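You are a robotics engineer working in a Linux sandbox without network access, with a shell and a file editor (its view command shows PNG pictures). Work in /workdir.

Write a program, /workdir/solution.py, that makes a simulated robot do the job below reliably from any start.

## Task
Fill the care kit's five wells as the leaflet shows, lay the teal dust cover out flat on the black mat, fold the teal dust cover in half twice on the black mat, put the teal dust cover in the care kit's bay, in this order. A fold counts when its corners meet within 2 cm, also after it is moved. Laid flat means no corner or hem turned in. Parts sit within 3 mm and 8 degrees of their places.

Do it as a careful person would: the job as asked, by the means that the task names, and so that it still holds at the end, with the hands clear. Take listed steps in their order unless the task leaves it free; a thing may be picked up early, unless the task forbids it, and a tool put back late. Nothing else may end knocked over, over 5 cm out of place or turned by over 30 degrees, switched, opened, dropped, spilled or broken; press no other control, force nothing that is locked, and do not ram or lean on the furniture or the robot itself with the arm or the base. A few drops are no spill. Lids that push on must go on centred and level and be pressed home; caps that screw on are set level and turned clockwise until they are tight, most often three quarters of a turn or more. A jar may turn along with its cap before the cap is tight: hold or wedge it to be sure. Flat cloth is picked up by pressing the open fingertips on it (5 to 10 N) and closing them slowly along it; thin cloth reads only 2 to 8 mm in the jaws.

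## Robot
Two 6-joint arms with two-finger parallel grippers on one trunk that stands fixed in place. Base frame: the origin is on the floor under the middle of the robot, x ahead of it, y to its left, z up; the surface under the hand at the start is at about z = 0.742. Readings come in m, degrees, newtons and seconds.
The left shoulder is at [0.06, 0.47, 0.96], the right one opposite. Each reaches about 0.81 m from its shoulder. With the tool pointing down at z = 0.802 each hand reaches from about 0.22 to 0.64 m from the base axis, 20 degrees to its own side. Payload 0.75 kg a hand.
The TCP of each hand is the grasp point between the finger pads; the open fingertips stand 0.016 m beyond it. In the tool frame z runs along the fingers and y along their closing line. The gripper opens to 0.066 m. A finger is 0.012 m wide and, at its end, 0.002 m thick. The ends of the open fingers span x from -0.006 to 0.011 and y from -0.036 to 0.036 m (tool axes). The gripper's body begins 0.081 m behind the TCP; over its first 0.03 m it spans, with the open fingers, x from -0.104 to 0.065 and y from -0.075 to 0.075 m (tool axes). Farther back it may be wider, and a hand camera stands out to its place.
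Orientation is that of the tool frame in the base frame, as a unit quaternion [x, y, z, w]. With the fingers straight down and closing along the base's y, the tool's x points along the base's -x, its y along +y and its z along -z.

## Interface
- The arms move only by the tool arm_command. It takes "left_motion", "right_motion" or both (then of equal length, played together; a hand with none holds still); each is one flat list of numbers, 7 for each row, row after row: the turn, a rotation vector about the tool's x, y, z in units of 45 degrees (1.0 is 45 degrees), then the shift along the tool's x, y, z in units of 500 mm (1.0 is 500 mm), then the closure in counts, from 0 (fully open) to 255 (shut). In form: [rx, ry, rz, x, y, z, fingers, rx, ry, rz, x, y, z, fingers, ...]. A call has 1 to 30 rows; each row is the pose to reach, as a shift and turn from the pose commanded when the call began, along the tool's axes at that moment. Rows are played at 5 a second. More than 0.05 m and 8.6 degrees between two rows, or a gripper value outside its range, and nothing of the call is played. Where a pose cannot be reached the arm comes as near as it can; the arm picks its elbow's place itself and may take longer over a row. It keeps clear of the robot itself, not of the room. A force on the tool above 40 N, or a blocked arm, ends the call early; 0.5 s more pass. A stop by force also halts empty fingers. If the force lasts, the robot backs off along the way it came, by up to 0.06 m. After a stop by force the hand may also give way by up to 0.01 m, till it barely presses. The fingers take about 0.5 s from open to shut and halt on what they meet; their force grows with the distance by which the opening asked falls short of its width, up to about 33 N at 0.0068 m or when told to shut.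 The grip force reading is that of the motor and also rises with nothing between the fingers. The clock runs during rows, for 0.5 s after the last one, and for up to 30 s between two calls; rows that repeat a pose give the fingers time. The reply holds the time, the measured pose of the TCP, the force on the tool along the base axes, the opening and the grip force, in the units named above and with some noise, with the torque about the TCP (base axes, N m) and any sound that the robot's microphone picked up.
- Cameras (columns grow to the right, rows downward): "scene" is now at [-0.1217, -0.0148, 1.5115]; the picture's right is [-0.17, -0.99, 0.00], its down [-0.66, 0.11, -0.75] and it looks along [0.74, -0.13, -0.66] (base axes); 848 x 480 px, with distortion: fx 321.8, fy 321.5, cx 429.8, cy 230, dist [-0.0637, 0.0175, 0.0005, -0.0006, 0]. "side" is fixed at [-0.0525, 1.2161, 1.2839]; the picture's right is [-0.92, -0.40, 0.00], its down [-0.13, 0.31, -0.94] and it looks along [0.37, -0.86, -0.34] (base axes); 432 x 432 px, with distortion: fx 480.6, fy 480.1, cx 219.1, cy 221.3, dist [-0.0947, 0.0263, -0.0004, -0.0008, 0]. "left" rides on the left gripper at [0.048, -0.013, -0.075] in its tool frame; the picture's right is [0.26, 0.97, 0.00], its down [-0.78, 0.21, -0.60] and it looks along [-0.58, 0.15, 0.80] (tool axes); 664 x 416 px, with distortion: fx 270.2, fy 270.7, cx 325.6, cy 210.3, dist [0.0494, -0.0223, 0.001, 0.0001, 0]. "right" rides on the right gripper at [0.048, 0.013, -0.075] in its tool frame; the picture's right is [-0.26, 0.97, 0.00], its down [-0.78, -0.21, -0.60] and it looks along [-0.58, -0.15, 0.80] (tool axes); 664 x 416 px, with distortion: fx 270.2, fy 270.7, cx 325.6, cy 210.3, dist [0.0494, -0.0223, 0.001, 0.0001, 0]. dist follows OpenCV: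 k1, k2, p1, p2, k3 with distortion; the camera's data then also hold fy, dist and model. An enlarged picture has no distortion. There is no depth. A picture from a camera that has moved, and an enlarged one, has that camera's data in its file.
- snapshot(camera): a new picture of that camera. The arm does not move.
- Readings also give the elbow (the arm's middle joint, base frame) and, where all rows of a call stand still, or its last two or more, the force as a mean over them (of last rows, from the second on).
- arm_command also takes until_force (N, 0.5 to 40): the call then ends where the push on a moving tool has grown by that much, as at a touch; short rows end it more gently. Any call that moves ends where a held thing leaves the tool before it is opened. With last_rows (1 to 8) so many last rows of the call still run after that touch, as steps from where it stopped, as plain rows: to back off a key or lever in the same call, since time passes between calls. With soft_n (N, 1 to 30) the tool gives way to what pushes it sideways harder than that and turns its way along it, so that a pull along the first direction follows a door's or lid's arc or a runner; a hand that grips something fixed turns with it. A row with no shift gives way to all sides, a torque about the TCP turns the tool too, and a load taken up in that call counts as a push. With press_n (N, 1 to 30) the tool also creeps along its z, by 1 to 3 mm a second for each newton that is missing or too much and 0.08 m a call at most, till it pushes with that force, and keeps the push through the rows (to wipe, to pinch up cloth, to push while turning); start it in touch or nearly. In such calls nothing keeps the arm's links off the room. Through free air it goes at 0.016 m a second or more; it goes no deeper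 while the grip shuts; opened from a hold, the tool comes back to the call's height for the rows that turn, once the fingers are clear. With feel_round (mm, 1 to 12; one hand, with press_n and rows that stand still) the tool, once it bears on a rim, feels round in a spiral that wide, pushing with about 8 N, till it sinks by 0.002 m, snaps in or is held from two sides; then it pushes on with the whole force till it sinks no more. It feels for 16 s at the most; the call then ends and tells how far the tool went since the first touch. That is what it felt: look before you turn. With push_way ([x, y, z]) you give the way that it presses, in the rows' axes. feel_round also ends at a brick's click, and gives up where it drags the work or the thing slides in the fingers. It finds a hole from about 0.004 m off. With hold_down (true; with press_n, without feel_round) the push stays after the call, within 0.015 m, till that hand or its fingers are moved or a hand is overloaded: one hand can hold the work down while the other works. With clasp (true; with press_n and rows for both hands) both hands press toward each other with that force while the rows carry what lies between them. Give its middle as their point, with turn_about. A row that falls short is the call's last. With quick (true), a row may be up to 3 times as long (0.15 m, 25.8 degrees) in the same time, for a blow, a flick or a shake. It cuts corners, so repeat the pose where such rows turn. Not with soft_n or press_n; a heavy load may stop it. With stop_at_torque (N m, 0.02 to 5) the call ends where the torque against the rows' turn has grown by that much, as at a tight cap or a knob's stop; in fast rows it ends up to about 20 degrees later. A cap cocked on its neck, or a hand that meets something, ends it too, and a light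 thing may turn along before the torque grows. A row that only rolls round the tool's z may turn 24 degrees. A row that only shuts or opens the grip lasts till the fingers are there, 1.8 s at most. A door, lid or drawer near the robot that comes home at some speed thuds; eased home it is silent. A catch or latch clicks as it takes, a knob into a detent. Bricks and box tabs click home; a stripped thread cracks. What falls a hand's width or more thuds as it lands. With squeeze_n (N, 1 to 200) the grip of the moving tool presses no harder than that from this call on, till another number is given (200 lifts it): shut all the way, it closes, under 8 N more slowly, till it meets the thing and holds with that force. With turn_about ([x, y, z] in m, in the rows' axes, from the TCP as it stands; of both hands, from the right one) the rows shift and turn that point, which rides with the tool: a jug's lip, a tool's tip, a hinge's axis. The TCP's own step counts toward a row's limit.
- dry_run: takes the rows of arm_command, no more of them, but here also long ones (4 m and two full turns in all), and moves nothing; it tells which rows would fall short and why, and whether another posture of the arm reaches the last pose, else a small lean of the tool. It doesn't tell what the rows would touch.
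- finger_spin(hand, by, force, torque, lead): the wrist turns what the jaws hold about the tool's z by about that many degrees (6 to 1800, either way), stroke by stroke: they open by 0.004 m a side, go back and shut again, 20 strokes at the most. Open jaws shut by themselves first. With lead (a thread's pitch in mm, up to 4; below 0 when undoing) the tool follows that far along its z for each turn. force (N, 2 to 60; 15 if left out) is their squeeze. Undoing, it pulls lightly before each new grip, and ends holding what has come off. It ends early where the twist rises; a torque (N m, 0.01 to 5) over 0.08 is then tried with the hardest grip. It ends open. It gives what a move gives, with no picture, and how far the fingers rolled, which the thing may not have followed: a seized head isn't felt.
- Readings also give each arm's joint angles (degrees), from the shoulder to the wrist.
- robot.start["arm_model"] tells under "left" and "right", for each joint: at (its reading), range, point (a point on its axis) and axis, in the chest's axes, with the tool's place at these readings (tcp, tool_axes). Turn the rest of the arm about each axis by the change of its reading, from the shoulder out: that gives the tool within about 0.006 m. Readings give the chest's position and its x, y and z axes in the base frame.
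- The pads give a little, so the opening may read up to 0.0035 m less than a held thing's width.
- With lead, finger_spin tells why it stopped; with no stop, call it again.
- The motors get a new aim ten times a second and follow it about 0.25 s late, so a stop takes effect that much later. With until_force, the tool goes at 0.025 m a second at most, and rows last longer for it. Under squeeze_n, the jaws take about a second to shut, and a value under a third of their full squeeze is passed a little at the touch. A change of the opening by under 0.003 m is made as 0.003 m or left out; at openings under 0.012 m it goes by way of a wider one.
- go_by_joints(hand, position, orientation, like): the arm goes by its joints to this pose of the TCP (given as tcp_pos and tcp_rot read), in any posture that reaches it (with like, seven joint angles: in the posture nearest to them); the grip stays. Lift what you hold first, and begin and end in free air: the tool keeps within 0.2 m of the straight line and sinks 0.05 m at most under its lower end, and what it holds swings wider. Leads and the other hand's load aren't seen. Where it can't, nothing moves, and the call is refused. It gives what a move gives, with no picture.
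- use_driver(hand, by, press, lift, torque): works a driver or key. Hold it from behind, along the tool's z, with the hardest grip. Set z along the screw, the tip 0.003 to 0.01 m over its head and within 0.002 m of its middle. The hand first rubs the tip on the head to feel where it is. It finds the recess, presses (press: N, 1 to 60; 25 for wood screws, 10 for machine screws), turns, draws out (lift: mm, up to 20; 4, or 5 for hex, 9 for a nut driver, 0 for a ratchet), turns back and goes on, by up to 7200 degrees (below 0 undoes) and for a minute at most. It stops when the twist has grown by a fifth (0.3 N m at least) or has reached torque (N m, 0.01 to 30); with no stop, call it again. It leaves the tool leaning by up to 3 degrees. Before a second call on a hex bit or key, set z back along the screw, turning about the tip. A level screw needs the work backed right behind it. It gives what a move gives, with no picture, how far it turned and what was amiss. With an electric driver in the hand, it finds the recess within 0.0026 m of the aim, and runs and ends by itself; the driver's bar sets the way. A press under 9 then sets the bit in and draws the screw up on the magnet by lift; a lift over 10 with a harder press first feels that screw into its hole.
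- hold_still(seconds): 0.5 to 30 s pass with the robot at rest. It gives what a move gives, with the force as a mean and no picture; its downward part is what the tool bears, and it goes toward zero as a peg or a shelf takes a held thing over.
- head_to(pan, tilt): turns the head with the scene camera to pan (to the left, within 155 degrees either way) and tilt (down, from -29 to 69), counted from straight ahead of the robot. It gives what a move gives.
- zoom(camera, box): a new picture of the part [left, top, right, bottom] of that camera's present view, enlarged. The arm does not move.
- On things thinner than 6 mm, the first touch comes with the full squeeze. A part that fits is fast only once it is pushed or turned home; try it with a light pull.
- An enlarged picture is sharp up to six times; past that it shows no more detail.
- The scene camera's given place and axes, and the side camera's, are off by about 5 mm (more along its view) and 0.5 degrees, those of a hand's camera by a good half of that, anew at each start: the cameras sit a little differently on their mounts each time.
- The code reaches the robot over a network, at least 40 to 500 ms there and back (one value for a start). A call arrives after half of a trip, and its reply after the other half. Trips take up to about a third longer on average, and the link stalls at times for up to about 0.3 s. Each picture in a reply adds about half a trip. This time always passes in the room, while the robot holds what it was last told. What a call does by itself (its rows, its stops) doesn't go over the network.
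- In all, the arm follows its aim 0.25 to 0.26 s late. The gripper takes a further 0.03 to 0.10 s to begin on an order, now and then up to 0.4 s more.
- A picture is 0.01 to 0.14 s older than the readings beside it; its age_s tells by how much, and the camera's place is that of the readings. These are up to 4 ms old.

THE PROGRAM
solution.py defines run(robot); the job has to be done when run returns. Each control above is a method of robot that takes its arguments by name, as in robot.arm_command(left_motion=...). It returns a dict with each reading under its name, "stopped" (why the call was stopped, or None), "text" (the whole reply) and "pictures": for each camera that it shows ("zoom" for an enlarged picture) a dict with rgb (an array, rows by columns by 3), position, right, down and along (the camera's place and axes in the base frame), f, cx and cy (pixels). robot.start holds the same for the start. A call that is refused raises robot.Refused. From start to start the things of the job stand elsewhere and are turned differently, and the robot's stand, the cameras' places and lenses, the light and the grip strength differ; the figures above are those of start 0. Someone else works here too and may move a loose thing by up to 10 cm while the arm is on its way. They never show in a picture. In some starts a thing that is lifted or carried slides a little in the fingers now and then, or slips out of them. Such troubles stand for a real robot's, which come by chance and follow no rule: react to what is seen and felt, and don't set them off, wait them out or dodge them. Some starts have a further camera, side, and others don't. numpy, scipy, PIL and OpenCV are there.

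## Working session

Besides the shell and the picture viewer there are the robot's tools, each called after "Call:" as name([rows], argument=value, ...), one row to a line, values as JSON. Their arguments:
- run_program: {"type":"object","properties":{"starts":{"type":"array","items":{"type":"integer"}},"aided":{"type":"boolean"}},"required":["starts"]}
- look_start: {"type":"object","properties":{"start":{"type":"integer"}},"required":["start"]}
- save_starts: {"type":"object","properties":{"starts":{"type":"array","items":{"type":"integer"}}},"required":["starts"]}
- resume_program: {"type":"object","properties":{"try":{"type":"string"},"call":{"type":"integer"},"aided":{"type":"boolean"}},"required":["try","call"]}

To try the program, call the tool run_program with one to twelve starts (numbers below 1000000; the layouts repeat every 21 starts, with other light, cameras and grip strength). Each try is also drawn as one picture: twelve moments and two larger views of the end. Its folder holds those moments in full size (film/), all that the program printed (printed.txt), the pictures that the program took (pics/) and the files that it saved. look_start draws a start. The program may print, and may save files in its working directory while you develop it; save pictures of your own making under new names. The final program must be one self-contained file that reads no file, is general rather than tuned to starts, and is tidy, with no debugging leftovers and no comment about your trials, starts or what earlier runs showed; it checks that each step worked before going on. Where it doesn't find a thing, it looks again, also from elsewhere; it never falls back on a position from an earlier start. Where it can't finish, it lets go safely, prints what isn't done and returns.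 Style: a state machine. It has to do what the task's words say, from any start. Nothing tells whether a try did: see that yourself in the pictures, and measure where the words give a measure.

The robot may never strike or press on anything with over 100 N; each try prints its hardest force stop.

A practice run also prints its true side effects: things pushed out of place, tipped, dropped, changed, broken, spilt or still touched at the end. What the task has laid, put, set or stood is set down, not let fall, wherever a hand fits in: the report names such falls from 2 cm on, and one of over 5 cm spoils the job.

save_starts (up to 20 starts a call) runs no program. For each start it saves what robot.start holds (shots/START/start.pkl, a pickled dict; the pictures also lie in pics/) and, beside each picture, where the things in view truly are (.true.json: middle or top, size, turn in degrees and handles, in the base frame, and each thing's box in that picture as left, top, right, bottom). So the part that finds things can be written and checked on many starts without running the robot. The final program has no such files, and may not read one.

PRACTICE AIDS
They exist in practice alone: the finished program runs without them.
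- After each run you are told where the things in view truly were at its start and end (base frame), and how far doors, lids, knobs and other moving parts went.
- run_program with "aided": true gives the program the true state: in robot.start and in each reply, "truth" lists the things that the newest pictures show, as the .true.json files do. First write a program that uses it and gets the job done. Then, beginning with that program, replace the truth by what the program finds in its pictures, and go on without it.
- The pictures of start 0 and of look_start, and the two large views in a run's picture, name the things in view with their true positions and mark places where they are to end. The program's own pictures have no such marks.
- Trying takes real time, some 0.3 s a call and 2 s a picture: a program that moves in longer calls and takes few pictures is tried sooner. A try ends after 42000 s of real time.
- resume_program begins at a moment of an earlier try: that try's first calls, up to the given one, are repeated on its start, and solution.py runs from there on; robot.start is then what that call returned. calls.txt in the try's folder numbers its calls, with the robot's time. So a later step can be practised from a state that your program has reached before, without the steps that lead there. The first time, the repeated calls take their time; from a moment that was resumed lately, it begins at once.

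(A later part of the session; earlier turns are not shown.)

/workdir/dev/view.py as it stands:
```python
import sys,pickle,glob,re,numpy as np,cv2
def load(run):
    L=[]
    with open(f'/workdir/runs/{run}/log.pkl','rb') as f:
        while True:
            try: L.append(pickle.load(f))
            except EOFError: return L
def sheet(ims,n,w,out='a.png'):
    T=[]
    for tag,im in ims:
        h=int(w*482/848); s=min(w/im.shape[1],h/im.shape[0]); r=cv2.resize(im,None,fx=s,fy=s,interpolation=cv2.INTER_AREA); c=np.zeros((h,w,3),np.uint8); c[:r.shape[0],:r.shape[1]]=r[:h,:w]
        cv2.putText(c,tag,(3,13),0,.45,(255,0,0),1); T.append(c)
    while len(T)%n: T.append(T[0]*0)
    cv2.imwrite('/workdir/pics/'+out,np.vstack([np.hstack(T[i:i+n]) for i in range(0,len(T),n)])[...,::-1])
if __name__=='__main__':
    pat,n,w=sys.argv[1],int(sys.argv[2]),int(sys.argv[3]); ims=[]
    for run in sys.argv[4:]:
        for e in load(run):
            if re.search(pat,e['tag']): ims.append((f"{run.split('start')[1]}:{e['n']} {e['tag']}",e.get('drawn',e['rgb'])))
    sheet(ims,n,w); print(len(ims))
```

```bash
cd /workdir/dev; cat devkit.py; cat exp32.py; cat exp30.py; cat mk.sh post.sh
```

```text
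# ================= DEV
import pickle, time, os, json, io, glob
np.set_printoptions(precision=4,suppress=True,linewidth=200)
class Spy:
    def __init__(s,robot): s._r=robot; s.start=robot.start; s.Refused=robot.Refused; s.n=0; s.truth=robot.start.get('truth'); s.t=robot.start.get('t',0); s.last=robot.start
    def __getattr__(s,k):
        f=getattr(s._r,k)
        def g(**kw):
            s.n+=1; r=f(**kw)
            if r.get('truth'): s.truth=r['truth']
            if 't' in r: s.t=r['t']; s.last=r
            if r.get('stopped'): print('   [stopped]',s.n,r['stopped'])
            for key in r:
                if 'short' in key or 'sound' in key or 'hear' in key: print('   [reply]',s.n,key,r[key])
            return r
        return g
    def thing(s,n):
        for t in s.truth or []:
            if n in t['name']: return t
LOG=[]
def keep(job,cam,tag,**kw):
    d=dict(cam.__dict__); d.update(tag=tag,n=job.rig.robot.n,truth=job.rig.robot.truth,poses={h:(*job.rig[h].pose,job.rig[h].opening) for h in HANDS},**kw)
    with open('log.pkl','ab') as f: pickle.dump(d,f)
    return cam
def start_key(robot):
    s=robot.start['pictures']['scene']; return '%.1f_%.1f_%.1f'%(s['f'],s['cx'],s['cy'])
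def ckpt(job,**kw):
    rig=job.rig; spy=rig.robot; rig.robot=None; head=rig.head
    if head is not None: rig.head=copy.copy(head); rig.head.rgb=None
    with open('ckpt_%d.pkl'%spy.n,'wb') as f: pickle.dump(dict(key=np.r_[spy.t,spy.last['left_tcp_pos'],spy.last['right_tcp_pos']],n=spy.n,blob=dumps(job),kw=kw),f)
    rig.robot=spy; rig.head=head
class _P(pickle.Pickler):
    def persistent_id(s,o):
        if isinstance(o,type) and globals().get(o.__name__) is o and o.__module__==Job.__module__: return o.__name__
class _U(pickle.Unpickler):
    def persistent_load(s,n): return globals()[n]
def dumps(o):
    b=io.BytesIO(); _P(b,protocol=2).dump(o); return b.getvalue()
def loads(b): return _U(io.BytesIO(b)).load()
def resumed(robot):
    st=robot.start; key=np.r_[st['t'],st['left_tcp_pos'],st['right_tcp_pos']]; best=None
    for fn in glob.glob('/workdir/runs/*/ckpt_*.pkl'):
        d=pickle.load(open(fn,'rb')); e=abs(d['key']-key)@np.r_[.01,np.ones(6)]
        if best is None or e<best[0]: best=e,fn,d
    print('resumed from',best[:2]); job=loads(best[2]['blob']); spy=Spy(robot); spy.n=best[2]['n']; job.rig.robot=spy; job.rig.note(dict(st,stopped=None)); job.kw=best[2]['kw']
    return spy,job,job.rig
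def use_cal(job,fn):
    d=pickle.load(open(fn,'rb')); rig=job.rig
    for h in HANDS: rig[h].fit=d[h]
    job.mat=Mat(*d['mat']); rig.head_turn,rig.head_shift=d['head']; rig.look('scene')
def quick_setup(robot):
    if robot.start['t']>0: return resumed(robot)
    spy=Spy(robot); job=Job(spy); rig=job.rig; fn='/workdir/dev/cache/cal_%s.pkl'%start_key(robot)
    job.survey()
    if os.path.exists(fn): use_cal(job,fn)
    else:
        job.calibrate(); d={h:rig[h].fit for h in HANDS}; d['mat']=(job.mat.centre,job.mat.turn); d['head']=(rig.head_turn,rig.head_shift)
        pickle.dump(d,open('cal_%s.pkl'%start_key(robot),'wb'))
    return spy,job,rig
def dev_blocks(job):
    c=job.mat.centre; job.kit=Kit([.3285,c[1]-.395],0)
    return [job.kit.block]+[block_of(ITEMS[k],job.kit.seat(k)) for k in range(5)]+(find_leaflet(job.rig.head,job.mat) or [Block(c+[.33,0.03],.85,half=(.1,.25)),Block(c+[.37,0.03],1.01,half=(.08,.25))])
def gaps(job,tag):
    t=job.rig.robot.thing('cover')
    if t is None: return print(tag,'no truth')
    C=np.array(t['own_corners']); D=length(C[:,None]-C[None]); P=length(C[:,None,:2]-C[None,:,:2])
    print('G %-9s n%d t%.0f top %.3f rel %s max %.0f plan %.0f sides %s w %s'%(tag,job.rig.robot.n,job.rig.robot.t,t['top_z'],np.round((C-np.r_[C[:,:2].mean(0),MAT_Z])*1e3).astype(int).tolist(),D.max()*1e3,P.max()*1e3,np.round(length(C-np.roll(C,-1,0))*1e3).astype(int),[round(job.rig[h].opening*1e3,1) for h in HANDS]))
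def own(spy): return np.array(spy.thing('cover')['own_corners'])
def status(rig,h,goal=None,tag=''):
    a=rig[h]; p,R=a.pose
    print('%s n%d t%.1f %s tip'%(tag,rig.robot.n,rig.robot.t,h[0]),a.tip,'' if goal is None else 'err %s %s dq %s'%(((p-goal[0])*1e3).round(1),np.degrees(rotvec(R@goal[1].T)).round(1),np.degrees(a.q-a.solve(*goal,a.q)).round(2)),'F',a.force,'w',a.opening,lean(rig,h))

import builtins
def print(*a,**k):
    with open('out.txt','a') as f: builtins.print(*a,**k,file=f)
def cover(spy):
    t=spy.thing('cover')
    return None if t is None else 'open %.2f top %.3f corners %s'%(t['lies_open'],t['top_z'],t['own_corners'])
_send=Rig.send
def _logged_send(self,tracks,**o):
    ok=_send(self,tracks,**o)
    with open('joints.pkl','ab') as f:
        pickle.dump(dict(n=self.robot.n,ok=ok,moved=list(tracks),**{h:(self[h].aim.copy(),self[h].q.copy(),self[h].force,np.array(self.robot.last[h+'_torque']),self[h].adrift,self[h].jacobian(*[self[h].chain(self[h].q)[i] for i in (0,2,3)]),self[h].load(*[self[h].chain(self[h].q)[i] for i in (0,2,3)])) for h in HANDS}),f)
    return ok
Rig.send=_logged_send
def variant(tag):
    for k in range(100):
        try: os.mkdir('/workdir/dev/cache/var_%s_%d'%(tag,k)); return k
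        except FileExistsError: pass
def lean(rig,h): R=rig[h].pose[1]; return 'bank %.2f tilt %.2f'%(np.degrees(np.arcsin(R[2,1])),np.degrees(np.arcsin(R[2,0])))
def corners_txt(spy):
    t=spy.thing('cover')
    if t is None: return None
    C=np.array(t['own_corners']); return 'open %.2f top %.3f %s sides %s diag %s'%(t['lies_open'],t['top_z'],C.tolist(),length(C-np.roll(C,-1,0)).round(3),length(C[:2]-C[2:]).round(3))
PICS={'hover':False,'down':False,'lift':True}
def item_truth(spy,k):
    t=spy.thing(('tub','bottle','tap tube','gun','vial')[k] if k else 'grease tub'); return t and (t['centre'],t['tilt'])
def in_hand(job):
    t=item_truth(job.rig.robot,job.number); l=job.load
    return t and 'true-believed %s tilt %s believed %.1f'%(((np.array(t[0])-middle_of(l.item,l.place))*1e3).round(0),t[1],np.degrees(np.arccos(min(1,l.place.axis[2]))))
def hook(kind,*a):
    if kind=='kit': job,cam,sh=a; keep(job,cam,'kit'); print('  kit',job.kit.centre,round(job.kit.turn,2),sh.round(2),'true bay',(job.rig.robot.thing('bay') or {}).get('top'))
    elif kind=='left': keep(a[0],a[1],'left')
    elif kind=='seated' and (length(a[2])>.004 or a[3]<.38): job,k,d,sh=a; print('  seated?',k,(d*1e3).round(1),round(sh,2),item_truth(job.rig.robot,k))
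    elif kind=='found':
        job,k,f=a
        if job.places[k].axis[2]<.99 or max(x[0] for x in f)<1.5: print('  found',k,[round(x[0],2) for x in f],job.places[k],item_truth(job.rig.robot,k))
    elif kind=='plan': v=a[0].move; print('  PLAN',a[0].number,v.name,'packs' if v.packs else v.goal,'lean %.0f az %.0f > %.0f'%(np.degrees(np.arccos(min(1,-v.take[2,2]))),azimuth_of(v.take),azimuth_of(v.put)))
    elif kind=='grasp': job,cam,p,q,sh=a; keep(job,cam,'grasp%d%s'%(job.number,job.move.name[0])); print('  hover shift',((q.foot-p.foot)*1e3).round(1),'share %.2f'%sh,q.axis,item_truth(job.rig.robot,job.number))
    elif kind=='at': job,pose=a; print('  at err',((job.load.arm.pose[0]-pose[0])*1e3).round(1),'hold',job.load.foot,job.load.axis)
    elif kind=='over': job,cam=a; keep(job,cam,'over%d%s'%(job.number,job.move.name[0]),load=tuple(job.load.place)); print('  over w %.4f'%job.load.arm.opening,in_hand(job))
    elif kind=='review': l,m,f,sw=a; print('  review match %.2f slide %.1f swing %d'%(m,(f-l.foot)@l.axis*1e3,sw))
    elif kind in('held','home'):
        job=a[0]; cam=a[1]; keep(job,cam,'%s%d%s'%(kind,job.number,job.move.name[0]),load=tuple(job.load.place)); print('  ',kind,in_hand(job))
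    elif kind=='astray': rig,h,q=a; print('  ASTRAY',h,np.degrees(rig[h].q-q).round(1))
    elif kind=='wells': job,k,sh=a; print('  wells',((k.seat(job.number).foot-job.kit.seat(job.number).foot)*1e3).round(1),round(k.turn-job.kit.turn,2),sh.round(2))
    elif kind=='lowered': job,p=a; l=job.load; print('  lowered %.3f err'%p.foot[2],((l.place.foot-p.foot)*1e3).round(1),'tilt',np.degrees(l.place.axis[:2]).round(1),'F',l.arm.force,'w',l.arm.opening)
    elif kind=='felt': print('  FELT',in_hand(a[0]))
    elif kind in('hover','down','shut','lift'):
        rig,P=a
        for h,p in P.items():
            if kind=='hover': print('  PINCH',h,'cost %.2f'%p.cost,p.point,'w %.3f az %.0f tilt %.0f'%(p.opening,p.azimuth,p.tilt),p.layers,p.still)
            else: status(rig,h,None,'  '+kind+' off %s'%((rig[h].pose[0]-p.pose(.035*(kind=='lift'),None if kind=='down' else 0)[0])*1e3).round(1))
            if PICS.get(kind): keep(JOB,rig.look(h),kind+h[0])
    elif kind=='open':
        rig,P=a; print('  opened',corners_txt(rig.robot))
        for h in P: keep(JOB,rig.look(h),kind+h[0])
    elif kind=='see':
        job,cam,tag=a; keep(job,cam,tag); print('SEE',tag,job.rig.robot.n,corners_txt(job.rig.robot),'area',job.cloth and round(job.cloth.area,4))
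        if tag in('strip','rough','packet'): gaps(job,tag); print('   rect',job.cloth.rectangle())
    elif kind=='stage':
        gaps(a[0],a[1])
        if a[1]=='laid' and len(a[0].pinches)==2: keep(a[0],a[0].rig.enlarge(at(a[0].mat.place([[-.2,-.5 if a[0].mat.centre[1]>0 else -.28],[.15,-.28],[.15,.25],[-.2,.25]]),MAT_Z)),'strip'); [keep(a[0],a[0].rig.look(h),'strip'+h[0]) for h in HANDS]
    elif kind=='jib':
        job,O,ex,ey=a; F=np.array([at(ex,0),at(unit(ey),0),UP]); O=at(O,MAT_Z)
        print('  JIB tip',(F@(job.rig['right'].tip-O)*1e3).round().astype(int),'corners',((own(job.rig.robot)-O)@F.T*1e3).round().astype(int).tolist())
    elif kind=='half':
        job=a[0]; m=(job.rig['left'].tip+job.rig['right'].tip)/2; keep(job,job.rig.enlarge(np.array([m+[dx,dy,dz] for dx in(-.17,.15) for dy in(-.27,.27) for dz in(0,-.1)])),'half'); gaps(job,'half')
    elif kind=='ridge':
        gaps(a[0],'ridge')
    elif kind=='hanging' and not PICS.get('hanging'): gaps(a[0],'hanging')
    elif kind=='hanging':
        job=a[0]; m=(job.rig['left'].tip+job.rig['right'].tip)/2; d=job.rig['left'].tip-m; d=d+unit(d)*.04; keep(job,job.rig.enlarge(np.array([m+d+[0,0,.02],m-d+[0,0,.02],m+d+[-.02,0,-.19],m-d+[-.02,0,-.19]])),'hanging'); gaps(job,'hanging')
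    elif kind=='hung':
        job=a[0]; y=job.mat.centre[1]; keep(job,job.rig.enlarge(np.array([[.205,y-.28,1.02],[.205,y+.28,1.02],[.205,y,.72]])),'hung'); print('HUNG',corners_txt(job.rig.robot),[job.rig[h].opening for h in HANDS])
    elif kind=='folded':
        job,goals=a
        for h in goals: status(job.rig,h,None,'  folded goal %s'%goals[h]); keep(job,job.rig.look(h),'folded'+h[0])
        print('  ',corners_txt(job.rig.robot))
    elif kind=='bay':
        job=a[0]; x,y=job.kit.bay; keep(job,job.rig.enlarge(at([[x-.25,y-.16],[x-.25,y+.16],[x+.2,y-.16],[x+.2,y+.16]],MAT_Z)),'bay'); print('BAY',corners_txt(job.rig.robot)); gaps(job,'bay')
ITEM_STATES=('next_item','search','plan_item','grasp','deliver','set_down','insert','recover_item')
def drive(job,state,limit,until=()):
    global JOB; JOB=job; spy=job.rig.robot; import traceback; fails=0
    while state and spy.t<limit and state not in until:
        print('== STATE',state,spy.n,'t %.0f'%spy.t); ckpt(job,state=state)
        try: state=getattr(job,state)()
        except Trouble as e:
            print('SLIP' if isinstance(e,Slip) else 'TROUBLE',e); fails+=1
            state=None if state.startswith('recover') or fails>9 else 'recover_item' if state in ITEM_STATES else 'recover'
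        except Exception: print(traceback.format_exc()); break
    print('== END',state,spy.n,spy.t); ckpt(job,state=state)

def run(robot):
    spy,job,rig=quick_setup(robot); job.blocks=dev_blocks(job); print(job.mat.centre)
    drive(job,'inspect',spy.t+330,('smooth',))
    if job.lies_flat(job.cloth): drive(job,'smooth',spy.t+200,('recover','inspect'))
def wide(job,tag):
    C=own(job.rig.robot); m=C.mean(0); keep(job,job.rig.enlarge(np.vstack([m+[.06,.07,.03],m+[-.2,.07,0],m+[.06,-.25,.03],m+[-.2,-.25,0]])),tag); gaps(job,tag)
LOW=((0.032,-0.83,0.085,-60,0),(0.081,-0.48,0.148,-30,0),(0.116,0.0,0.155,0,0),(0.115,0.48,0.127,30,0),(0.066,0.83,0.078,62,0),(0.021,0.96,0.037,90,0),(0.008,0.985,0.013,95,0))
def turn(self,steps,speed=.085):
    rig,arm=self.rig,self.rig['right']
    start,goal=arm.tip[:2],rig['left'].tip[:2]
    let_go(rig,{'left':way(180)},.05); self.park(['left'])
    middle,along=(start+goal)/2,(goal-start)/2; across=-normal_of(unit(along))
    carry(rig,{'right':[leaned(arm,at(middle+out*across+share*along,MAT_Z+rise),attitude(heading(across)+swing,tilt),.585) for out,share,rise,swing,tilt in steps]},speed)
    hook('jib',self,middle,across,along)
    let_go(rig,{'right':-across},.045); self.frame=middle,across,unit(along)
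    self.park(); wide(self,'rough'); ckpt(self,state='sweep'); print('CKPT',rig.robot.n)
def sweep(self,h,xs=(.11,.115),opening=.05,name='left'):
    rig,arm=self.rig,self.rig[name]; O,ex,ey=self.frame
    def P(x,y,z): return leaned(arm,at(O+x*ex+y*ey,MAT_Z+z),attitude(heading(-ey)),.58)
    def Q(x,y,z):
        for tilt in range(0,70,2):
            p=tip_pose(at(O+x*ex+y*ey,MAT_Z+z),attitude(heading(-ey),tilt))
            if arm.stretch(*p)<.582: return p
        return P(x,y,z)
    travel(rig,{name:Q(xs[0],.03,.06)},self.blocks,opening,.84)
    rig.move({name:[Q(xs[0],.04,h+.004)]},.06)
    rig.move({name:[Q(np.interp(y,[.04,.24],xs),y,h) for y in(.07,.11,.15,.19,.245)]},.05)
    print('tip',arm.tip,lean(rig,name)); rig.move({name:[Q(xs[1],.26,.07)]},.08); self.park(); wide(self,'swept')
def run(robot):
    global JOB
    spy,job,rig=quick_setup(robot); JOB=job; rig.look('scene'); PICS.clear()
    import traceback
    try:
        if job.kw['state']=='fold_twice': turn(job,LOW)
        sweep(job,.016)
    except Exception: print(traceback.format_exc())
#!/bin/sh
cd /workdir/dev; cat p[0-8]*.py devkit.py "$@" > ../solution.py; python3 -m py_compile ../solution.py && echo built
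#!/bin/sh
# post.sh N regex ncols width
cd /workdir; D=$(ls -d runs/*|tail -$1); for d in $D; do echo "## $d"; grep -v "off \[" $d/out.txt | grep -v '^VARIANT\|^resumed\|^L \|^CKPT' | cut -c1-200; done; cd dev; python3 view.py "$2" $3 $4 $(for d in $D; do basename $d; done); date
```

```bash
cd /workdir/dev; cat p6_cloth.py p7_moves.py
```

```text
# ---------------------------------------------------------------- seeing the cloth

CLOTH = np.array([0.30, 0.44])  # along x and y, once it is laid out
STRIP, PACKET = CLOTH / [2, 1], CLOTH / 2
HEM_SPAN, DIAGONAL_SPAN = 0.422, 0.485  # between two pinches, when the cloth is taut
CLOTH_Z = MAT_Z + 0.0012

Tip = collections.namedtuple("Tip", "point inward angle clutter")


def teal(camera):
    """Mask of the cloth's colour."""
    red, green, blue = cv2.split(cv2.GaussianBlur(camera.rgb.astype(np.float32), (0, 0), 0.8))
    cyan = np.minimum(green, blue)
    return (cyan - red > 0.24 * cyan + 4) & (abs(green - blue) < 0.55 * (np.maximum(green, blue) - red))


def dark_lines(camera, mask):
    """The thin shadows that hems and folds throw on the cloth below them, from 0 to 1."""
    value = cv2.GaussianBlur(np.log(camera.rgb[..., 1:].astype(np.float32).mean(2) + 3), (0, 0), 1.0)
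    xx, yy, xy = (cv2.Sobel(value, -1, dx, dy, ksize=3) / 4 for dx, dy in ((2, 0), (0, 2), (1, 1)))
    ridge = (xx + yy) / 2 + np.hypot((xx - yy) / 2, xy)
    within = cv2.erode(mask.astype(np.uint8), np.ones((5, 5), np.uint8)) > 0
    grain = max(float(np.median(ridge[within])), 0.002) if within.any() else 1.0
    return cv2.dilate(np.clip(ridge / (3 * grain) - 1, 0, 1) * within, np.ones((3, 3), np.uint8))


class Outline:
    """The cloth's silhouette and the lines within it, laid onto the mat's plane."""

    def __init__(self, camera, contour, z):
        self.cut_off = bool(((contour < 2) | (contour > camera.size - 3)).any())
        points = camera.ground(ndimage.gaussian_filter1d(contour, 1.0, axis=0, mode="wrap"), z)[:, :2]
        if cv2.contourArea(points.astype(np.float32), True) < 0:
            points = points[::-1]
        closed = np.vstack([points, points[:1]])
        run = np.r_[0, np.cumsum(length(np.diff(closed, axis=0)))]
        marks = np.arange(0, run[-1], 0.001)
        self.points = np.c_[np.interp(marks, run, closed[:, 0]), np.interp(marks, run, closed[:, 1])]
        self.area = cv2.contourArea(points.astype(np.float32))
        self.grid = Grid(points.min(0) - 0.06, points.max(0) + 0.06, 0.001)
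        self.mask = self.grid.fill(points)
        self.centre = self.grid.xy[self.mask].mean(0)
        self.depth = self.grid.cell * (ndimage.distance_transform_edt(self.mask) - ndimage.distance_transform_edt(~self.mask))
        seen = cv2.fillPoly(np.zeros(camera.rgb.shape[:2], np.uint8), [contour.astype(np.int32)], 1)
        self.lines = self.grid.view(camera, z, dark_lines(camera, seen))
        self.tips = self.find_tips()

    def inside(self, xy):
        """How far inside the silhouette these points lie; below zero outside."""
        return self.grid.read(self.depth, xy, -0.06, 1)

    def find_tips(self):
        """The places where the silhouette comes to a point."""
        def opening_angle(reach):
            ahead, behind = (np.roll(self.points, k, 0) - self.points for k in (-reach, reach))
            angle = np.arctan2((normal_of(ahead) * behind).sum(1), (ahead * behind).sum(1)) % (2 * np.pi)
            return np.degrees(angle), unit(unit(ahead) + unit(behind))

        wide, inward = opening_angle(25)
        angle = 0.6 * wide + 0.4 * opening_angle(8)[0]
        tips = []
        for i in np.flatnonzero((angle == ndimage.minimum_filter1d(angle, 51, mode="wrap")) & (angle < 150)):
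            near = self.mask & (length(self.grid.xy - self.points[i]) < 0.035)
            tips.append(Tip(self.points[i], inward[i], angle[i], float(self.lines[near].mean()) if near.any() else 1.0))
        return tips

    def hem_between(self, start, end):
        """The likeliest hem from one point to another: the share of it that shows, and its length."""
        along, offsets = np.linspace(start, end, int(length(end - start) / 0.004)), np.arange(-0.06, 0.0601, 0.002)
        step = length(along[1] - along[0])
        places = along[:, None] + offsets[:, None] * normal_of(unit(end - start))
        shows = np.maximum(self.grid.read(self.lines, places, 0.0, 1), abs(self.inside(places)) < 0.003)
        moves = np.arange(-2, 3)
        detour = 2 * (np.hypot(1, moves * 0.002 / step) - 1)
        cost, origins = abs(offsets) * 1000, []
        for row in shows[1:]:
            options = np.array([np.roll(np.r_[cost, [1e3] * 2], move)[:-2] for move in moves]) + detour[:, None]
            origins.append(moves[options.argmin(0)])
            cost = options.min(0) + 1 - row
        path = [int(np.argmin(cost + abs(offsets) * 1000))]
        for origin in reversed(origins):
            path.append(path[-1] - origin[path[-1]])
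        path = np.array(path[::-1])
        rise = np.diff(ndimage.gaussian_filter1d(offsets[path], 2, mode="nearest"))
        return float(shows[np.arange(len(path)), path].mean()), float(np.hypot(step, rise).sum())

    def long_hems(self):
        """Pairs of tips that look like the ends of a long hem, as (doubt, left tip, right tip), best first."""
        found = []
        for one, two in itertools.combinations([tip for tip in self.tips if tip.angle < 135], 2):
            if CLOTH[1] - 0.09 < length(one.point - two.point) < CLOTH[1] + 0.025:
                share, span = self.hem_between(one.point, two.point)
                ends = sum(2 * tip.clutter + max(0.0, tip.angle - 100) / 100 for tip in (one, two))
                far_side = (one.point[0] + two.point[0]) / 2 > self.centre[0] + 0.02
                doubt = 4 * (1 - share) + 20 * max(0.0, abs(span - CLOTH[1] + 0.005) - 0.01) + ends + 0.3 * far_side
                found.append((doubt, *sorted((one, two), key=lambda tip: -tip.point[1])))
        return sorted(found, key=lambda hem: hem[0])

    def box(self):
        """Corners of the tightest rectangle: near left, far left, far right, near right."""
        corners = cv2.boxPoints(cv2.minAreaRect(self.points.astype(np.float32))).astype(float)
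        return corners[[np.argmax(corners @ way(direction)) for direction in (135, 45, -45, -135)]]

    def rectangle(self):
        """Middle of the tightest rectangle, the direction of its long sides, and its width and length."""
        middle, sides, turn = cv2.minAreaRect(self.points.astype(np.float32))
        return np.array(middle), way(turn if sides[0] > sides[1] else turn + 90), np.sort(sides)

    def edge(self, point, direction):
        """Where the silhouette ends along the direction, near this point."""
        steps = np.arange(-0.05, 0.05, 0.0005)
        within = steps[self.inside(point + steps[:, None] * direction) > 0]
        if not len(within):
            raise Trouble("the dust cover does not lie as it should")
        return point + direction * within.max()

    def corners(self):
        """The silhouette's outermost points toward the corners of its box."""
        box = self.box()
        outward = unit(box - np.roll(box, 1, 0)) + unit(box - np.roll(box, -1, 0))
        return self.points[np.argmax(self.points @ outward.T, 0)]

    def hem_corners(self):
        """The corners as the hems near them point to them; a curled tip does not mislead here."""
        box = self.box()
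        ways = np.stack([unit(box - np.roll(box, turn, 0)) for turn in (1, -1)], 1)
        return np.array([sum(out * (self.edge(corner - 0.055 * other, out) @ out) for out, other in (pair, pair[::-1]))
                         for corner, pair in zip(self.corners(), ways)])

    def tip_at(self, point):
        near = self.grid.xy[self.mask & (length(self.grid.xy - point) < 0.035)]
        return Tip(point, unit(near.mean(0) - point), 360 * len(near) * self.grid.cell ** 2 / (math.pi * 0.035 ** 2), 0.0)

    def bite(self, spot, jaw_way, widest):
        """Middle and opening of jaws that close through the spot: astride the cloth, or else across its nearer edge."""
        steps, direction = np.arange(-0.06, 0.0601, 0.001), way(jaw_way)
        lines = spot + steps[:, None, None] * direction + np.array([[-0.006], [0.0], [0.006]]) * normal_of(direction)
        free = (self.inside(lines) < 0).all(1)
        low, high = max(steps[free & (steps < 0)], default=-0.06), min(steps[free & (steps > 0)], default=0.06)
        if high - low < 0.052:
            return spot + direction * (low + high) / 2, min(high - low + 0.018, 0.064)
        edge, sign = (low, 1) if -low < high else (high, -1)
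        return spot + direction * (edge + sign * (widest / 2 - 0.007)), widest


def find_cloth(camera, z=CLOTH_Z):
    mask = cv2.morphologyEx(teal(camera).astype(np.uint8), cv2.MORPH_OPEN, np.ones((2, 2), np.uint8))
    mask = cv2.morphologyEx(mask, cv2.MORPH_CLOSE, np.ones((3, 3), np.uint8))
    contours = [c[:, 0].astype(float) for c in cv2.findContours(mask, cv2.RETR_EXTERNAL, cv2.CHAIN_APPROX_NONE)[0]
                if len(c) > 20]
    contours = [c for c in contours if (camera.ray(c)[:, 2] < -0.2).all() and camera.ground(c, z)[:, 0].min() < 0.8]
    if not contours:
        return None
    outline = Outline(camera, max(contours, key=lambda c: cv2.contourArea(c.astype(np.float32))), z)
    return outline if outline.area > 0.003 else None

# ---------------------------------------------------------------- handling the containers

SQUEEZE = 24.0

# the hand, how high on the item and how deep it grips, its axes there and at the goal, the goal, and whether that is a well
Move = collections.namedtuple("Move", "name height depth take put goal packs")


def swing_onto(start, end):
    """The shortest turn that takes one direction onto another."""
    normal = cross(start, end)
    return rot(unit(normal) * math.atan2(length(normal), start @ end))


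def stands(place):
    return place.axis[2] > 0.8


def grip_pose(place, axes, height, depth):
    """The pose in which the fingers reach so deep past the item's axis, at this height on it."""
    return tip_pose(place.foot + height * place.axis + depth * axes[:, 2], axes)


def best_grip(arm, place, tilt, height, depth, opening, blocks):
    """The best axes for a hand that is tilted so far against the item's axis: (cost, axes) or None."""
    options, frame = [], swing_onto(UP, place.axis)
    for azimuth in heading(place.axis) + np.arange(0, 360, 15):
        axes = frame @ attitude(azimuth, tilt)
        pose = grip_pose(place, axes, height, depth)
        swing, stretch = wrap(azimuth_of(axes) - arm.bearing(pose[0])), arm.stretch(*pose)
        if axes[2, 2] < -0.55 and abs(axes[2, 1]) < 0.2 and abs(swing) < 140 and 0.24 < stretch < 0.583:
            gap = hand_gap(pose, opening, blocks)
            if gap > 0.003:
                view = least_gap(blocks, np.linspace(place.foot, pose[0] + axes @ CAMERA_PLACE + 0.03 * UP, 12))
                cost = (8 * (1 + axes[2, 2]) + (swing / 90) ** 2 + 60 * max(stretch - 0.565, 0)
                        + 200 * max(0.016 - gap, 0) + 150 * np.clip(0.012 - view, 0, 0.02))
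                options.append((cost, axes, pose))
    for cost, axes, pose in sorted(options, key=lambda option: option[0]):
        q = arm.posture(*pose)
        if q is not None and abs(q[5]) < 2.6 and q[4] > 0.3 and forearm_gap(arm, q, blocks) > 0.01:
            return cost, axes
    return None


def clear_opening(item, packs=False):
    return min(2 * item.radius + (0.009 if packs else 0.022), FULL_OPENING)


def plan_move(arms, item, place, goal, blocks, packs=False):
    """The best way for one of these arms to take the item from its place to the goal; or None."""
    if stands(place):
        tilts, height, depth = range(0, 30 if packs else 50, 10), item.grip, 0.007
    else:
        tilts = (-45, 45, -36, 36, -54, 54) if stands(goal) else (-90, 90, -70, 70, -55, 55)
        height, depth = item.height / 2, min(item.radius - 0.004, 0.01)
    moves = []
    for arm, tilt in itertools.product(arms, tilts):
        take = best_grip(arm, place, tilt, height, depth, clear_opening(item), blocks)
        put = take and best_grip(arm, goal, tilt, height, depth, clear_opening(item, packs), blocks)
        if put:
            moves.append((take[0] + put[0], Move(arm.name, height, depth, take[1], put[1], goal, packs)))
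    return min(moves, key=lambda move: move[0])[1] if moves else None


def grips(arm, item):
    return abs(arm.opening - 2 * item.radius + 0.001) < 0.006


class Load:
    """An item in a hand: its place in the tool's frame, and how its near side looks from the hand camera."""

    def __init__(self, arm, item, place, camera):
        self.arm, self.item = arm, item
        pos, axes = arm.pose
        self.foot, self.axis = (place.foot - pos) @ axes * [1, 0, 1], unit(place.axis @ axes * [1, 0, 1])
        self.facing = unit(cross(cross(self.axis, CAMERA_PLACE - self.foot), self.axis))
        self.marks = self.markings(camera, self.foot, self.axis, self.facing)

    @property
    def place(self):
        pos, axes = self.arm.pose
        return Place(pos + axes @ self.foot, axes @ self.axis)

    @property
    def points(self):
        return hull_points(self.item, Place(self.foot, self.axis))

    def held(self):
        return grips(self.arm, self.item)

    def pose_for(self, place, axes):
        """The tool's pose, with axes near these, that brings the item to this place."""
        axes = swing_onto(axes @ self.axis, place.axis) @ axes
        return place.foot - axes @ self.foot, axes

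    def markings(self, camera, feet, axis, facing):
        """The changes of shade along lines up the item's near side, for each of these places of its foot."""
        pos, axes = self.arm.pose
        angles = np.radians(np.linspace(-50, 50, 15))[:, None, None]
        lines = (self.item.radius * (np.cos(angles) * facing + np.sin(angles) * cross(axis, facing))
                 + np.outer(np.arange(0.003, self.item.rings[-1][0] + 0.004, 0.001), axis))
        shades = sample(np.log(camera.rgb.min(2) + 20.0), camera.pixel(pos + (feet[..., None, None, :] + lines) @ axes.T), 0.0)
        changes = np.tanh(8 * ndimage.gaussian_filter1d(shades, 1.0, order=1, mode="nearest"))
        return unit(changes.reshape(*feet.shape[:-1], -1))

    def review(self, camera):
        """Finds out from the hand's picture how the item has slid in the fingers; True if it has swung in them."""
        options, slides, pivot = [], np.arange(-0.024, 0.0241, 0.0005), TIP - [0.0, 0.0, 0.007]
        for swing in (degrees for degrees in range(-45, 46) if not 0 < abs(degrees) < 5):
            turn = rot([0.0, math.radians(swing), 0.0])
            feet = pivot + (self.foot - pivot + np.outer(slides, self.axis)) @ turn.T
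            match = self.markings(camera, feet, turn @ self.axis, turn @ self.facing) @ self.marks - 3 * abs(slides)
            options.append((match.max() - 0.12 * bool(swing), feet[match.argmax()], turn, swing))
        match, foot, turn, swing = max(options, key=lambda option: option[0])
        hook("review", self, match, foot, swing)
        if match > 0.4:
            self.foot, self.axis, self.facing = foot, turn @ self.axis, turn @ self.facing
        return match > 0.4 and swing != 0
```

```bash
cd /workdir/dev
cat p2_arm.py | sed -n 1,324p
```

```text
# ---------------------------------------------------------------- arms

JOINTS = [0, 1, 3, 4, 5, 6]
WRIST_BACK = 0.2  # from the TCP back to the wrist
ELBOW_STRAIGHT = math.radians(11)


class Arm:
    """Kinematics of one arm, as its motors read it and as it truly stands.

    The fit holds: six joint offsets, a turn and a shift of the arm's foot, a turn and a shift of the
    hand camera on its mount, and the flex of elbow and wrist under the arm's weight.
    """

    FIT_MEAN = np.r_[np.zeros(18), -0.001, -0.002]
    FIT_SPREAD = np.r_[[0.02, 0.01, 0.01, 0.06, 0.02, 0.02], [0.008] * 3, [0.008] * 3, [0.004] * 3, [0.002] * 3,
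                       0.0005, 0.001]

    def __init__(self, name, start):
        model, chest = start["arm_model"][name], np.array(start["chest position"], float)
        frame = np.array(start["chest axes"], float).T
        self.name = name
        self.zero = np.radians(np.array(model["at"], float)[JOINTS])
        self.limits = np.radians(np.array(model["range"], float)[JOINTS])
        self.points = np.array(model["point"], float)[JOINTS] @ frame.T + chest
        self.axes = unit(np.array(model["axis"], float)[JOINTS]) @ frame.T
        self.tcp = frame @ model["tcp"] + chest
        self.tool = Rotation.from_matrix(frame @ np.array(model["tool_axes"], float).T).as_matrix()
        self.shoulder = self.points[1]
        self.fit = self.FIT_MEAN.copy()
        self.grip = 0.0
        self.read(start)
        self.aim, self.adrift = self.q.copy(), True

    def read(self, reply):
        rough = np.radians(np.array(reply[self.name + "_joint angles"], float)[JOINTS])
        self.read_pos = np.array(reply[self.name + "_tcp_pos"], float)
        pos, axes, points, ways = self.chain(rough)
        shift = self.jacobian(pos, points, ways)[:3]
        self.q = rough + shift.T @ np.linalg.solve(shift @ shift.T + 1e-3 * np.eye(3), self.read_pos - pos)
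        self.read_axes = self.chain(self.q)[1]
        self.opening = reply[self.name + "_width"]
        self.force = np.array(reply[self.name + "_wrist_force"], float)

    def chain(self, q):
        """Tool pose, joint places and joint axes for the joint angles q."""
        turn, shift = np.eye(3), np.zeros(3)
        points, ways = np.empty((6, 3)), np.empty((6, 3))
        for j in range(6):
            points[j], ways[j] = turn @ self.points[j] + shift, turn @ self.axes[j]
            turn = turn @ rot(self.axes[j] * (q[j] - self.zero[j]))
            shift = points[j] - turn @ self.points[j]
        return turn @ self.tcp + shift, turn @ self.tool, points, ways

    @staticmethod
    def jacobian(pos, points, ways):
        return np.vstack([cross(ways, pos - points).T, ways.T])

    @staticmethod
    def load(pos, points, ways):
        """Rough torque of the arm's own weight on each joint."""
        middles = np.array([points[1] + points[2], points[2] + points[4], points[4] + pos]) / 2
        carried = np.array([[1, 1, 1], [1, 1, 1], [0, 1, 1], [0, 0, 1], [0, 0, 1], [0, 0, 1]]) * [7.8, 7.8, 8.8]
        lever = carried @ middles - carried.sum(1)[:, None] * points
        return lever[:, 0] * ways[:, 1] - lever[:, 1] * ways[:, 0]

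    def true_chain(self, q, fit=None):
        fit = self.fit if fit is None else fit
        pos, _, points, ways = self.chain(q)
        flex = self.load(pos, points, ways) * [0, 0, fit[18], 0, fit[19], 0]
        pos, axes, points, ways = self.chain(q + fit[:6] + flex)
        turn = rot(fit[6:9])
        shift = self.shoulder + fit[9:12] - turn @ self.shoulder
        return turn @ pos + shift, turn @ axes, points @ turn.T + shift, ways @ turn.T

    @property
    def pose(self):
        return self.true_chain(self.q)[:2]

    @property
    def tip(self):
        pos, axes = self.pose
        return pos + axes @ TIP

    def camera_pose(self, q, mount, fit=None):
        """True pose of the hand camera, whose stated place in the tool frame is mount."""
        fit = self.fit if fit is None else fit
        pos, axes = self.true_chain(q, fit)[:2]
        return axes @ rot(fit[12:15]) @ mount[0], pos + axes @ (mount[1] + fit[15:18])

    def solve(self, pos, axes, q):
        """Joint readings, near q, at which the tool truly has this pose; None where it is out of reach."""
        q = np.array(q, float)
        for _ in range(25):
            now, now_axes, points, ways = self.true_chain(q)
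            error = np.r_[pos - now, cv2.Rodrigues(axes @ now_axes.T)[0].ravel()]
            if abs(error).max() < 5e-5:
                free = (q > self.limits[:, 0] + 0.05).all() and (q < self.limits[:, 1] - 0.05).all()
                return q if free and q[2] > ELBOW_STRAIGHT + 0.15 else None
            jac = self.jacobian(now, points, ways)
            step = np.linalg.solve(jac.T @ jac + 1e-6 * np.eye(6), jac.T @ error)
            q += step * min(1.0, 0.4 / abs(step).max())
        return None

    def stretch(self, pos, axes):
        """Distance from the shoulder to the wrist, with a surcharge for a low wrist; beyond 0.59 it is out of reach."""
        wrist = pos - WRIST_BACK * axes[:, 2] - self.shoulder
        return length(wrist) + 0.27 * max(-wrist[2], 0.0)

    def bearing(self, pos):
        return heading(np.asarray(pos)[:2] - self.shoulder[:2])

    def guess(self, pos, axes):
        """Joint angles near the pose, with the elbow up and the forearm not rolled."""
        side, wrist = SIDE[self.name], pos - WRIST_BACK * axes[:, 2] - self.shoulder
        bearing = heading(wrist)
        half = math.acos(min(length(wrist) / 0.606, 0.99))
        rise = math.atan2(wrist[2], length(wrist[:2]))
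        lift, bend = math.pi / 2 - rise - half - ELBOW_STRAIGHT, 2 * half + ELBOW_STRAIGHT
        tilt = math.atan2(axes[:2, 2] @ way(bearing), -axes[2, 2])
        roll = wrap(heading(axes[:2, 1]) - 90 - bearing)
        return np.array([-side * math.radians(bearing), lift, bend, 0.0, math.pi - lift - bend - tilt,
                         side * math.radians(roll)])

    def posture(self, pos, axes):
        """Joint readings for the pose, or None."""
        if not 0.2 < self.stretch(pos, axes) < 0.6:
            return None
        return self.solve(pos, axes, self.guess(pos, axes))

    def play(self, q):
        """How far each joint sags beyond its aim, and how far friction lets it trail."""
        pos, _, points, ways = self.chain(q)
        load = self.load(pos, points, ways)
        sag = np.array([0, 0.18 * load[1], 0.1 * load[2], 0, 0, 0])
        trail = np.array([0.16, 0.35 + 0.1 * abs(load[1]), 0.45, 0.22, 0.25, 0.25])
        return np.radians(sag), np.radians(trail)


def tip_pose(tip, axes):
    """The tool pose that puts the fingers' ends at tip."""
    return np.asarray(tip, float) - axes @ TIP, axes


def blend(start, goal, share):
    """The pose part of the way between two poses."""
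    return start[0] + (goal[0] - start[0]) * share, start[1] @ rot(rotvec(start[1].T @ goal[1]) * share)


def counts(opening):
    return float(np.clip(255 * (1 - opening / FULL_OPENING), 0, 255))


class Rig:
    """The robot's controls, in true coordinates and with the joints' sag and friction made up for."""

    def __init__(self, robot):
        self.robot = robot
        self.arms = {name: Arm(name, robot.start) for name in HANDS}
        self.stopped = None
        self.head_turn, self.head_shift = np.eye(3), np.zeros(3)
        self.head = None

    def __getitem__(self, name):
        return self.arms[name]

    def note(self, reply):
        for arm in self.arms.values():
            arm.read(reply)
        self.stopped = reply["stopped"]
        return reply

    def wait(self, seconds):
        self.note(self.robot.hold_still(seconds=seconds))

    def jump(self, name, q):
        """Goes to a posture by the joints, in free air; after it the arm's aim is known exactly."""
        arm = self[name]
        aim = q - arm.play(q)[0]
        pos, axes = arm.chain(aim)[:2]
        like = np.insert(np.degrees(aim), 2, 0.0)
        self.note(self.robot.go_by_joints(hand=name, position=pos.tolist(), like=like.tolist(),
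                                          orientation=Rotation.from_matrix(axes).as_quat().tolist()))
        arm.aim, arm.adrift = aim, False

    def arrive(self, postures):
        """Checks, in free air, that the hands have come to the ends of these tracks, and sets them right if not."""
        for name, track in postures.items():
            arm, limit = self[name], self[name].play(track[-1])[1] + 0.028
            if (abs(arm.q - track[-1]) > limit).any():
                hook("astray", self, name, track[-1])
                self.jump(name, track[-1])
                if (abs(arm.q - track[-1]) > 1.5 * limit).any():
                    raise Trouble(f"the {name} hand is held up on its way")

    def send(self, tracks, **options):
        """Plays rows of joint aims and a grip, one list for each hand. False if the robot stopped early."""
        rows = {name: [np.r_[self[name].aim, self[name].grip]] for name in tracks}
        for k in range(len(next(iter(tracks.values())))):
            parts = 1
            for name, track in tracks.items():
                before, after = self[name].chain(rows[name][-1]), self[name].chain(track[k])
                turn = math.degrees(length(rotvec(before[1].T @ after[1])))
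                parts = max(parts, math.ceil(length(after[0] - before[0]) / 0.048), math.ceil(turn / 8.3))
            for name, track in tracks.items():
                rows[name] += list(np.linspace(rows[name][-1], track[k], parts + 1)[1:])
        total = len(next(iter(rows.values()))) - 1
        size = math.ceil(total / math.ceil(total / 30))
        for first in range(1, total + 1, size):
            motions = {}
            for name, track in rows.items():
                arm = self[name]
                origin, frame = arm.chain(arm.aim)[:2]
                motions[name + "_motion"] = flat = []
                for row in track[first:first + size]:
                    pos, axes = arm.chain(row)[:2]
                    flat += np.r_[np.degrees(rotvec(frame.T @ axes)) / 45, (pos - origin) @ frame / 0.5, row[6]].tolist()
            self.note(self.robot.arm_command(**motions, **options))
            for name, track in rows.items():
                arm, last = self[name], track[first:first + size][-1]
                arm.aim, arm.grip = last[:6], last[6]
                if self.stopped:
                    arm.aim, arm.adrift = arm.q - arm.play(arm.q)[0], True
            if self.stopped:
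                return False
        return True

    def trace(self, paths, speed, spin, begin=None):
        """Joint readings, row by row, that take each hand along its path of poses; the hands keep in step."""
        postures = {name: [begin[name] if begin else self[name].q] for name in paths}
        now = {name: self[name].true_chain(postures[name][0])[:2] for name in paths}
        legs = len(next(iter(paths.values())))
        spans = []
        for leg in range(legs):
            span = 1e-6
            for name, path in paths.items():
                start, goal = path[leg - 1] if leg else now[name], path[leg]
                span = max(span, length(goal[0] - start[0]) / speed,
                           math.degrees(length(rotvec(start[1].T @ goal[1]))) / spin)
            spans.append(span)
        times = np.r_[0, np.cumsum(spans)]
        for moment in np.linspace(0, times[-1], max(1, math.ceil(times[-1] / 0.2)) + 1)[1:]:
            leg = min(int(np.searchsorted(times, moment)) - 1, legs - 1)
            for name, path in paths.items():
                pose = blend(path[leg - 1] if leg else now[name], path[leg], (moment - times[leg]) / spans[leg])
                q = self[name].solve(*pose, postures[name][-1])
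                if q is None:
                    raise Trouble(f"the {name} hand cannot reach {np.round(pose[0], 3)}")
                postures[name].append(q)
        return postures

    def aims(self, name, postures, opening=None):
        """Rows that lead each joint by as much as it will trail."""
        arm, rows = self[name], []
        grips = np.linspace(arm.grip, arm.grip if opening is None else counts(opening), len(postures))[1:]
        for before, q, closure in zip(postures, postures[1:], grips):
            sag, trail = arm.play(q)
            rows.append(np.r_[q - sag + trail * np.clip((q - before) / 0.0008, -1, 1), closure])
        return rows

    def move(self, paths, speed=0.18, spin=36.0, opening=None, **options):
        """Takes hands along straight legs through the given true poses. False if the robot stopped early."""
        return self.follow(self.trace(paths, speed, spin), opening, **options)

    def follow(self, postures, opening=None, **options):
        openings = opening if isinstance(opening, dict) else dict.fromkeys(postures, opening)
        return self.send({name: self.aims(name, track, openings[name]) for name, track in postures.items()}, **options)

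    def creep(self, name, goal, rows=1):
        """Rows to a near goal that lead each joint by as much as it trails now, if it goes on the same way."""
        arm = self[name]
        q = arm.solve(*goal, arm.q)
        if q is None:
            raise Trouble(f"the {name} hand cannot reach {np.round(goal[0], 3)}")
        sag, trail = arm.play(arm.q)
        error = q - arm.q
        lead = (arm.aim + sag - arm.q) * np.sign(error)
        lead = np.where(lead > 0.5 * trail, np.minimum(lead, 2 * trail), 0.85 * trail) * np.sign(error)
        return [np.r_[np.where(abs(error) > 0.0006, step - arm.play(step)[0] + lead, arm.aim), arm.grip]
                for step in np.linspace(arm.q, q, rows + 1)[1:]]

    def settle(self, goals, within=0.0008, tries=4):
        """Works off what is left between the hands and their goals, in free air."""
        for _ in range(tries):
            tracks = {name: self.creep(name, (pos, axes)) for name, (pos, axes) in goals.items()
                      if length(self[name].pose[0] - pos) > within or length(rotvec(self[name].pose[1].T @ axes)) > 0.012}
            if not tracks or not self.send(tracks):
                return

    def jaws(self, names, opening, rows=1, **options):
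        """Changes the opening over so many rows while the arms hold their aims."""
        tracks = {name: [np.r_[self[name].aim, closure]
                         for closure in np.linspace(self[name].grip, counts(opening), rows + 1)[1:]] for name in names}
        return self.send(tracks, **options)

    def turn_head(self, pan, tilt):
        self.note(self.robot.head_to(pan=pan, tilt=tilt))
        self.wait(0.5)

    def _true_camera(self, name, picture):
        camera = Camera(picture)
        if name == "scene":
            return camera.placed(camera.axes @ self.head_turn, camera.pos + camera.axes @ self.head_shift)
        arm = self[name]
        camera.mount = arm.read_axes.T @ camera.axes, (camera.pos - arm.read_pos) @ arm.read_axes
        camera.q, camera.opening = arm.q, arm.opening
        camera.axes, camera.pos = arm.camera_pose(arm.q, camera.mount)
        return camera

    def look(self, name):
        camera = self._true_camera(name, self.robot.snapshot(camera=name)["pictures"][name])
        if name == "scene":
            self.head = camera
        return camera

    def enlarge(self, points, margin=6):
        """An enlarged picture from the head camera that holds all these points."""
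        pixels = self.head.pixel(points)
        low = np.clip(pixels.min(0) - margin, 0, self.head.size - 21)
        high = np.clip(pixels.max(0) + margin, low + 20, self.head.size - 1)
        reply = self.robot.zoom(camera="scene", box=[int(v) for v in (*low, *high)])
        return self._true_camera("scene", reply["pictures"]["zoom"])
```

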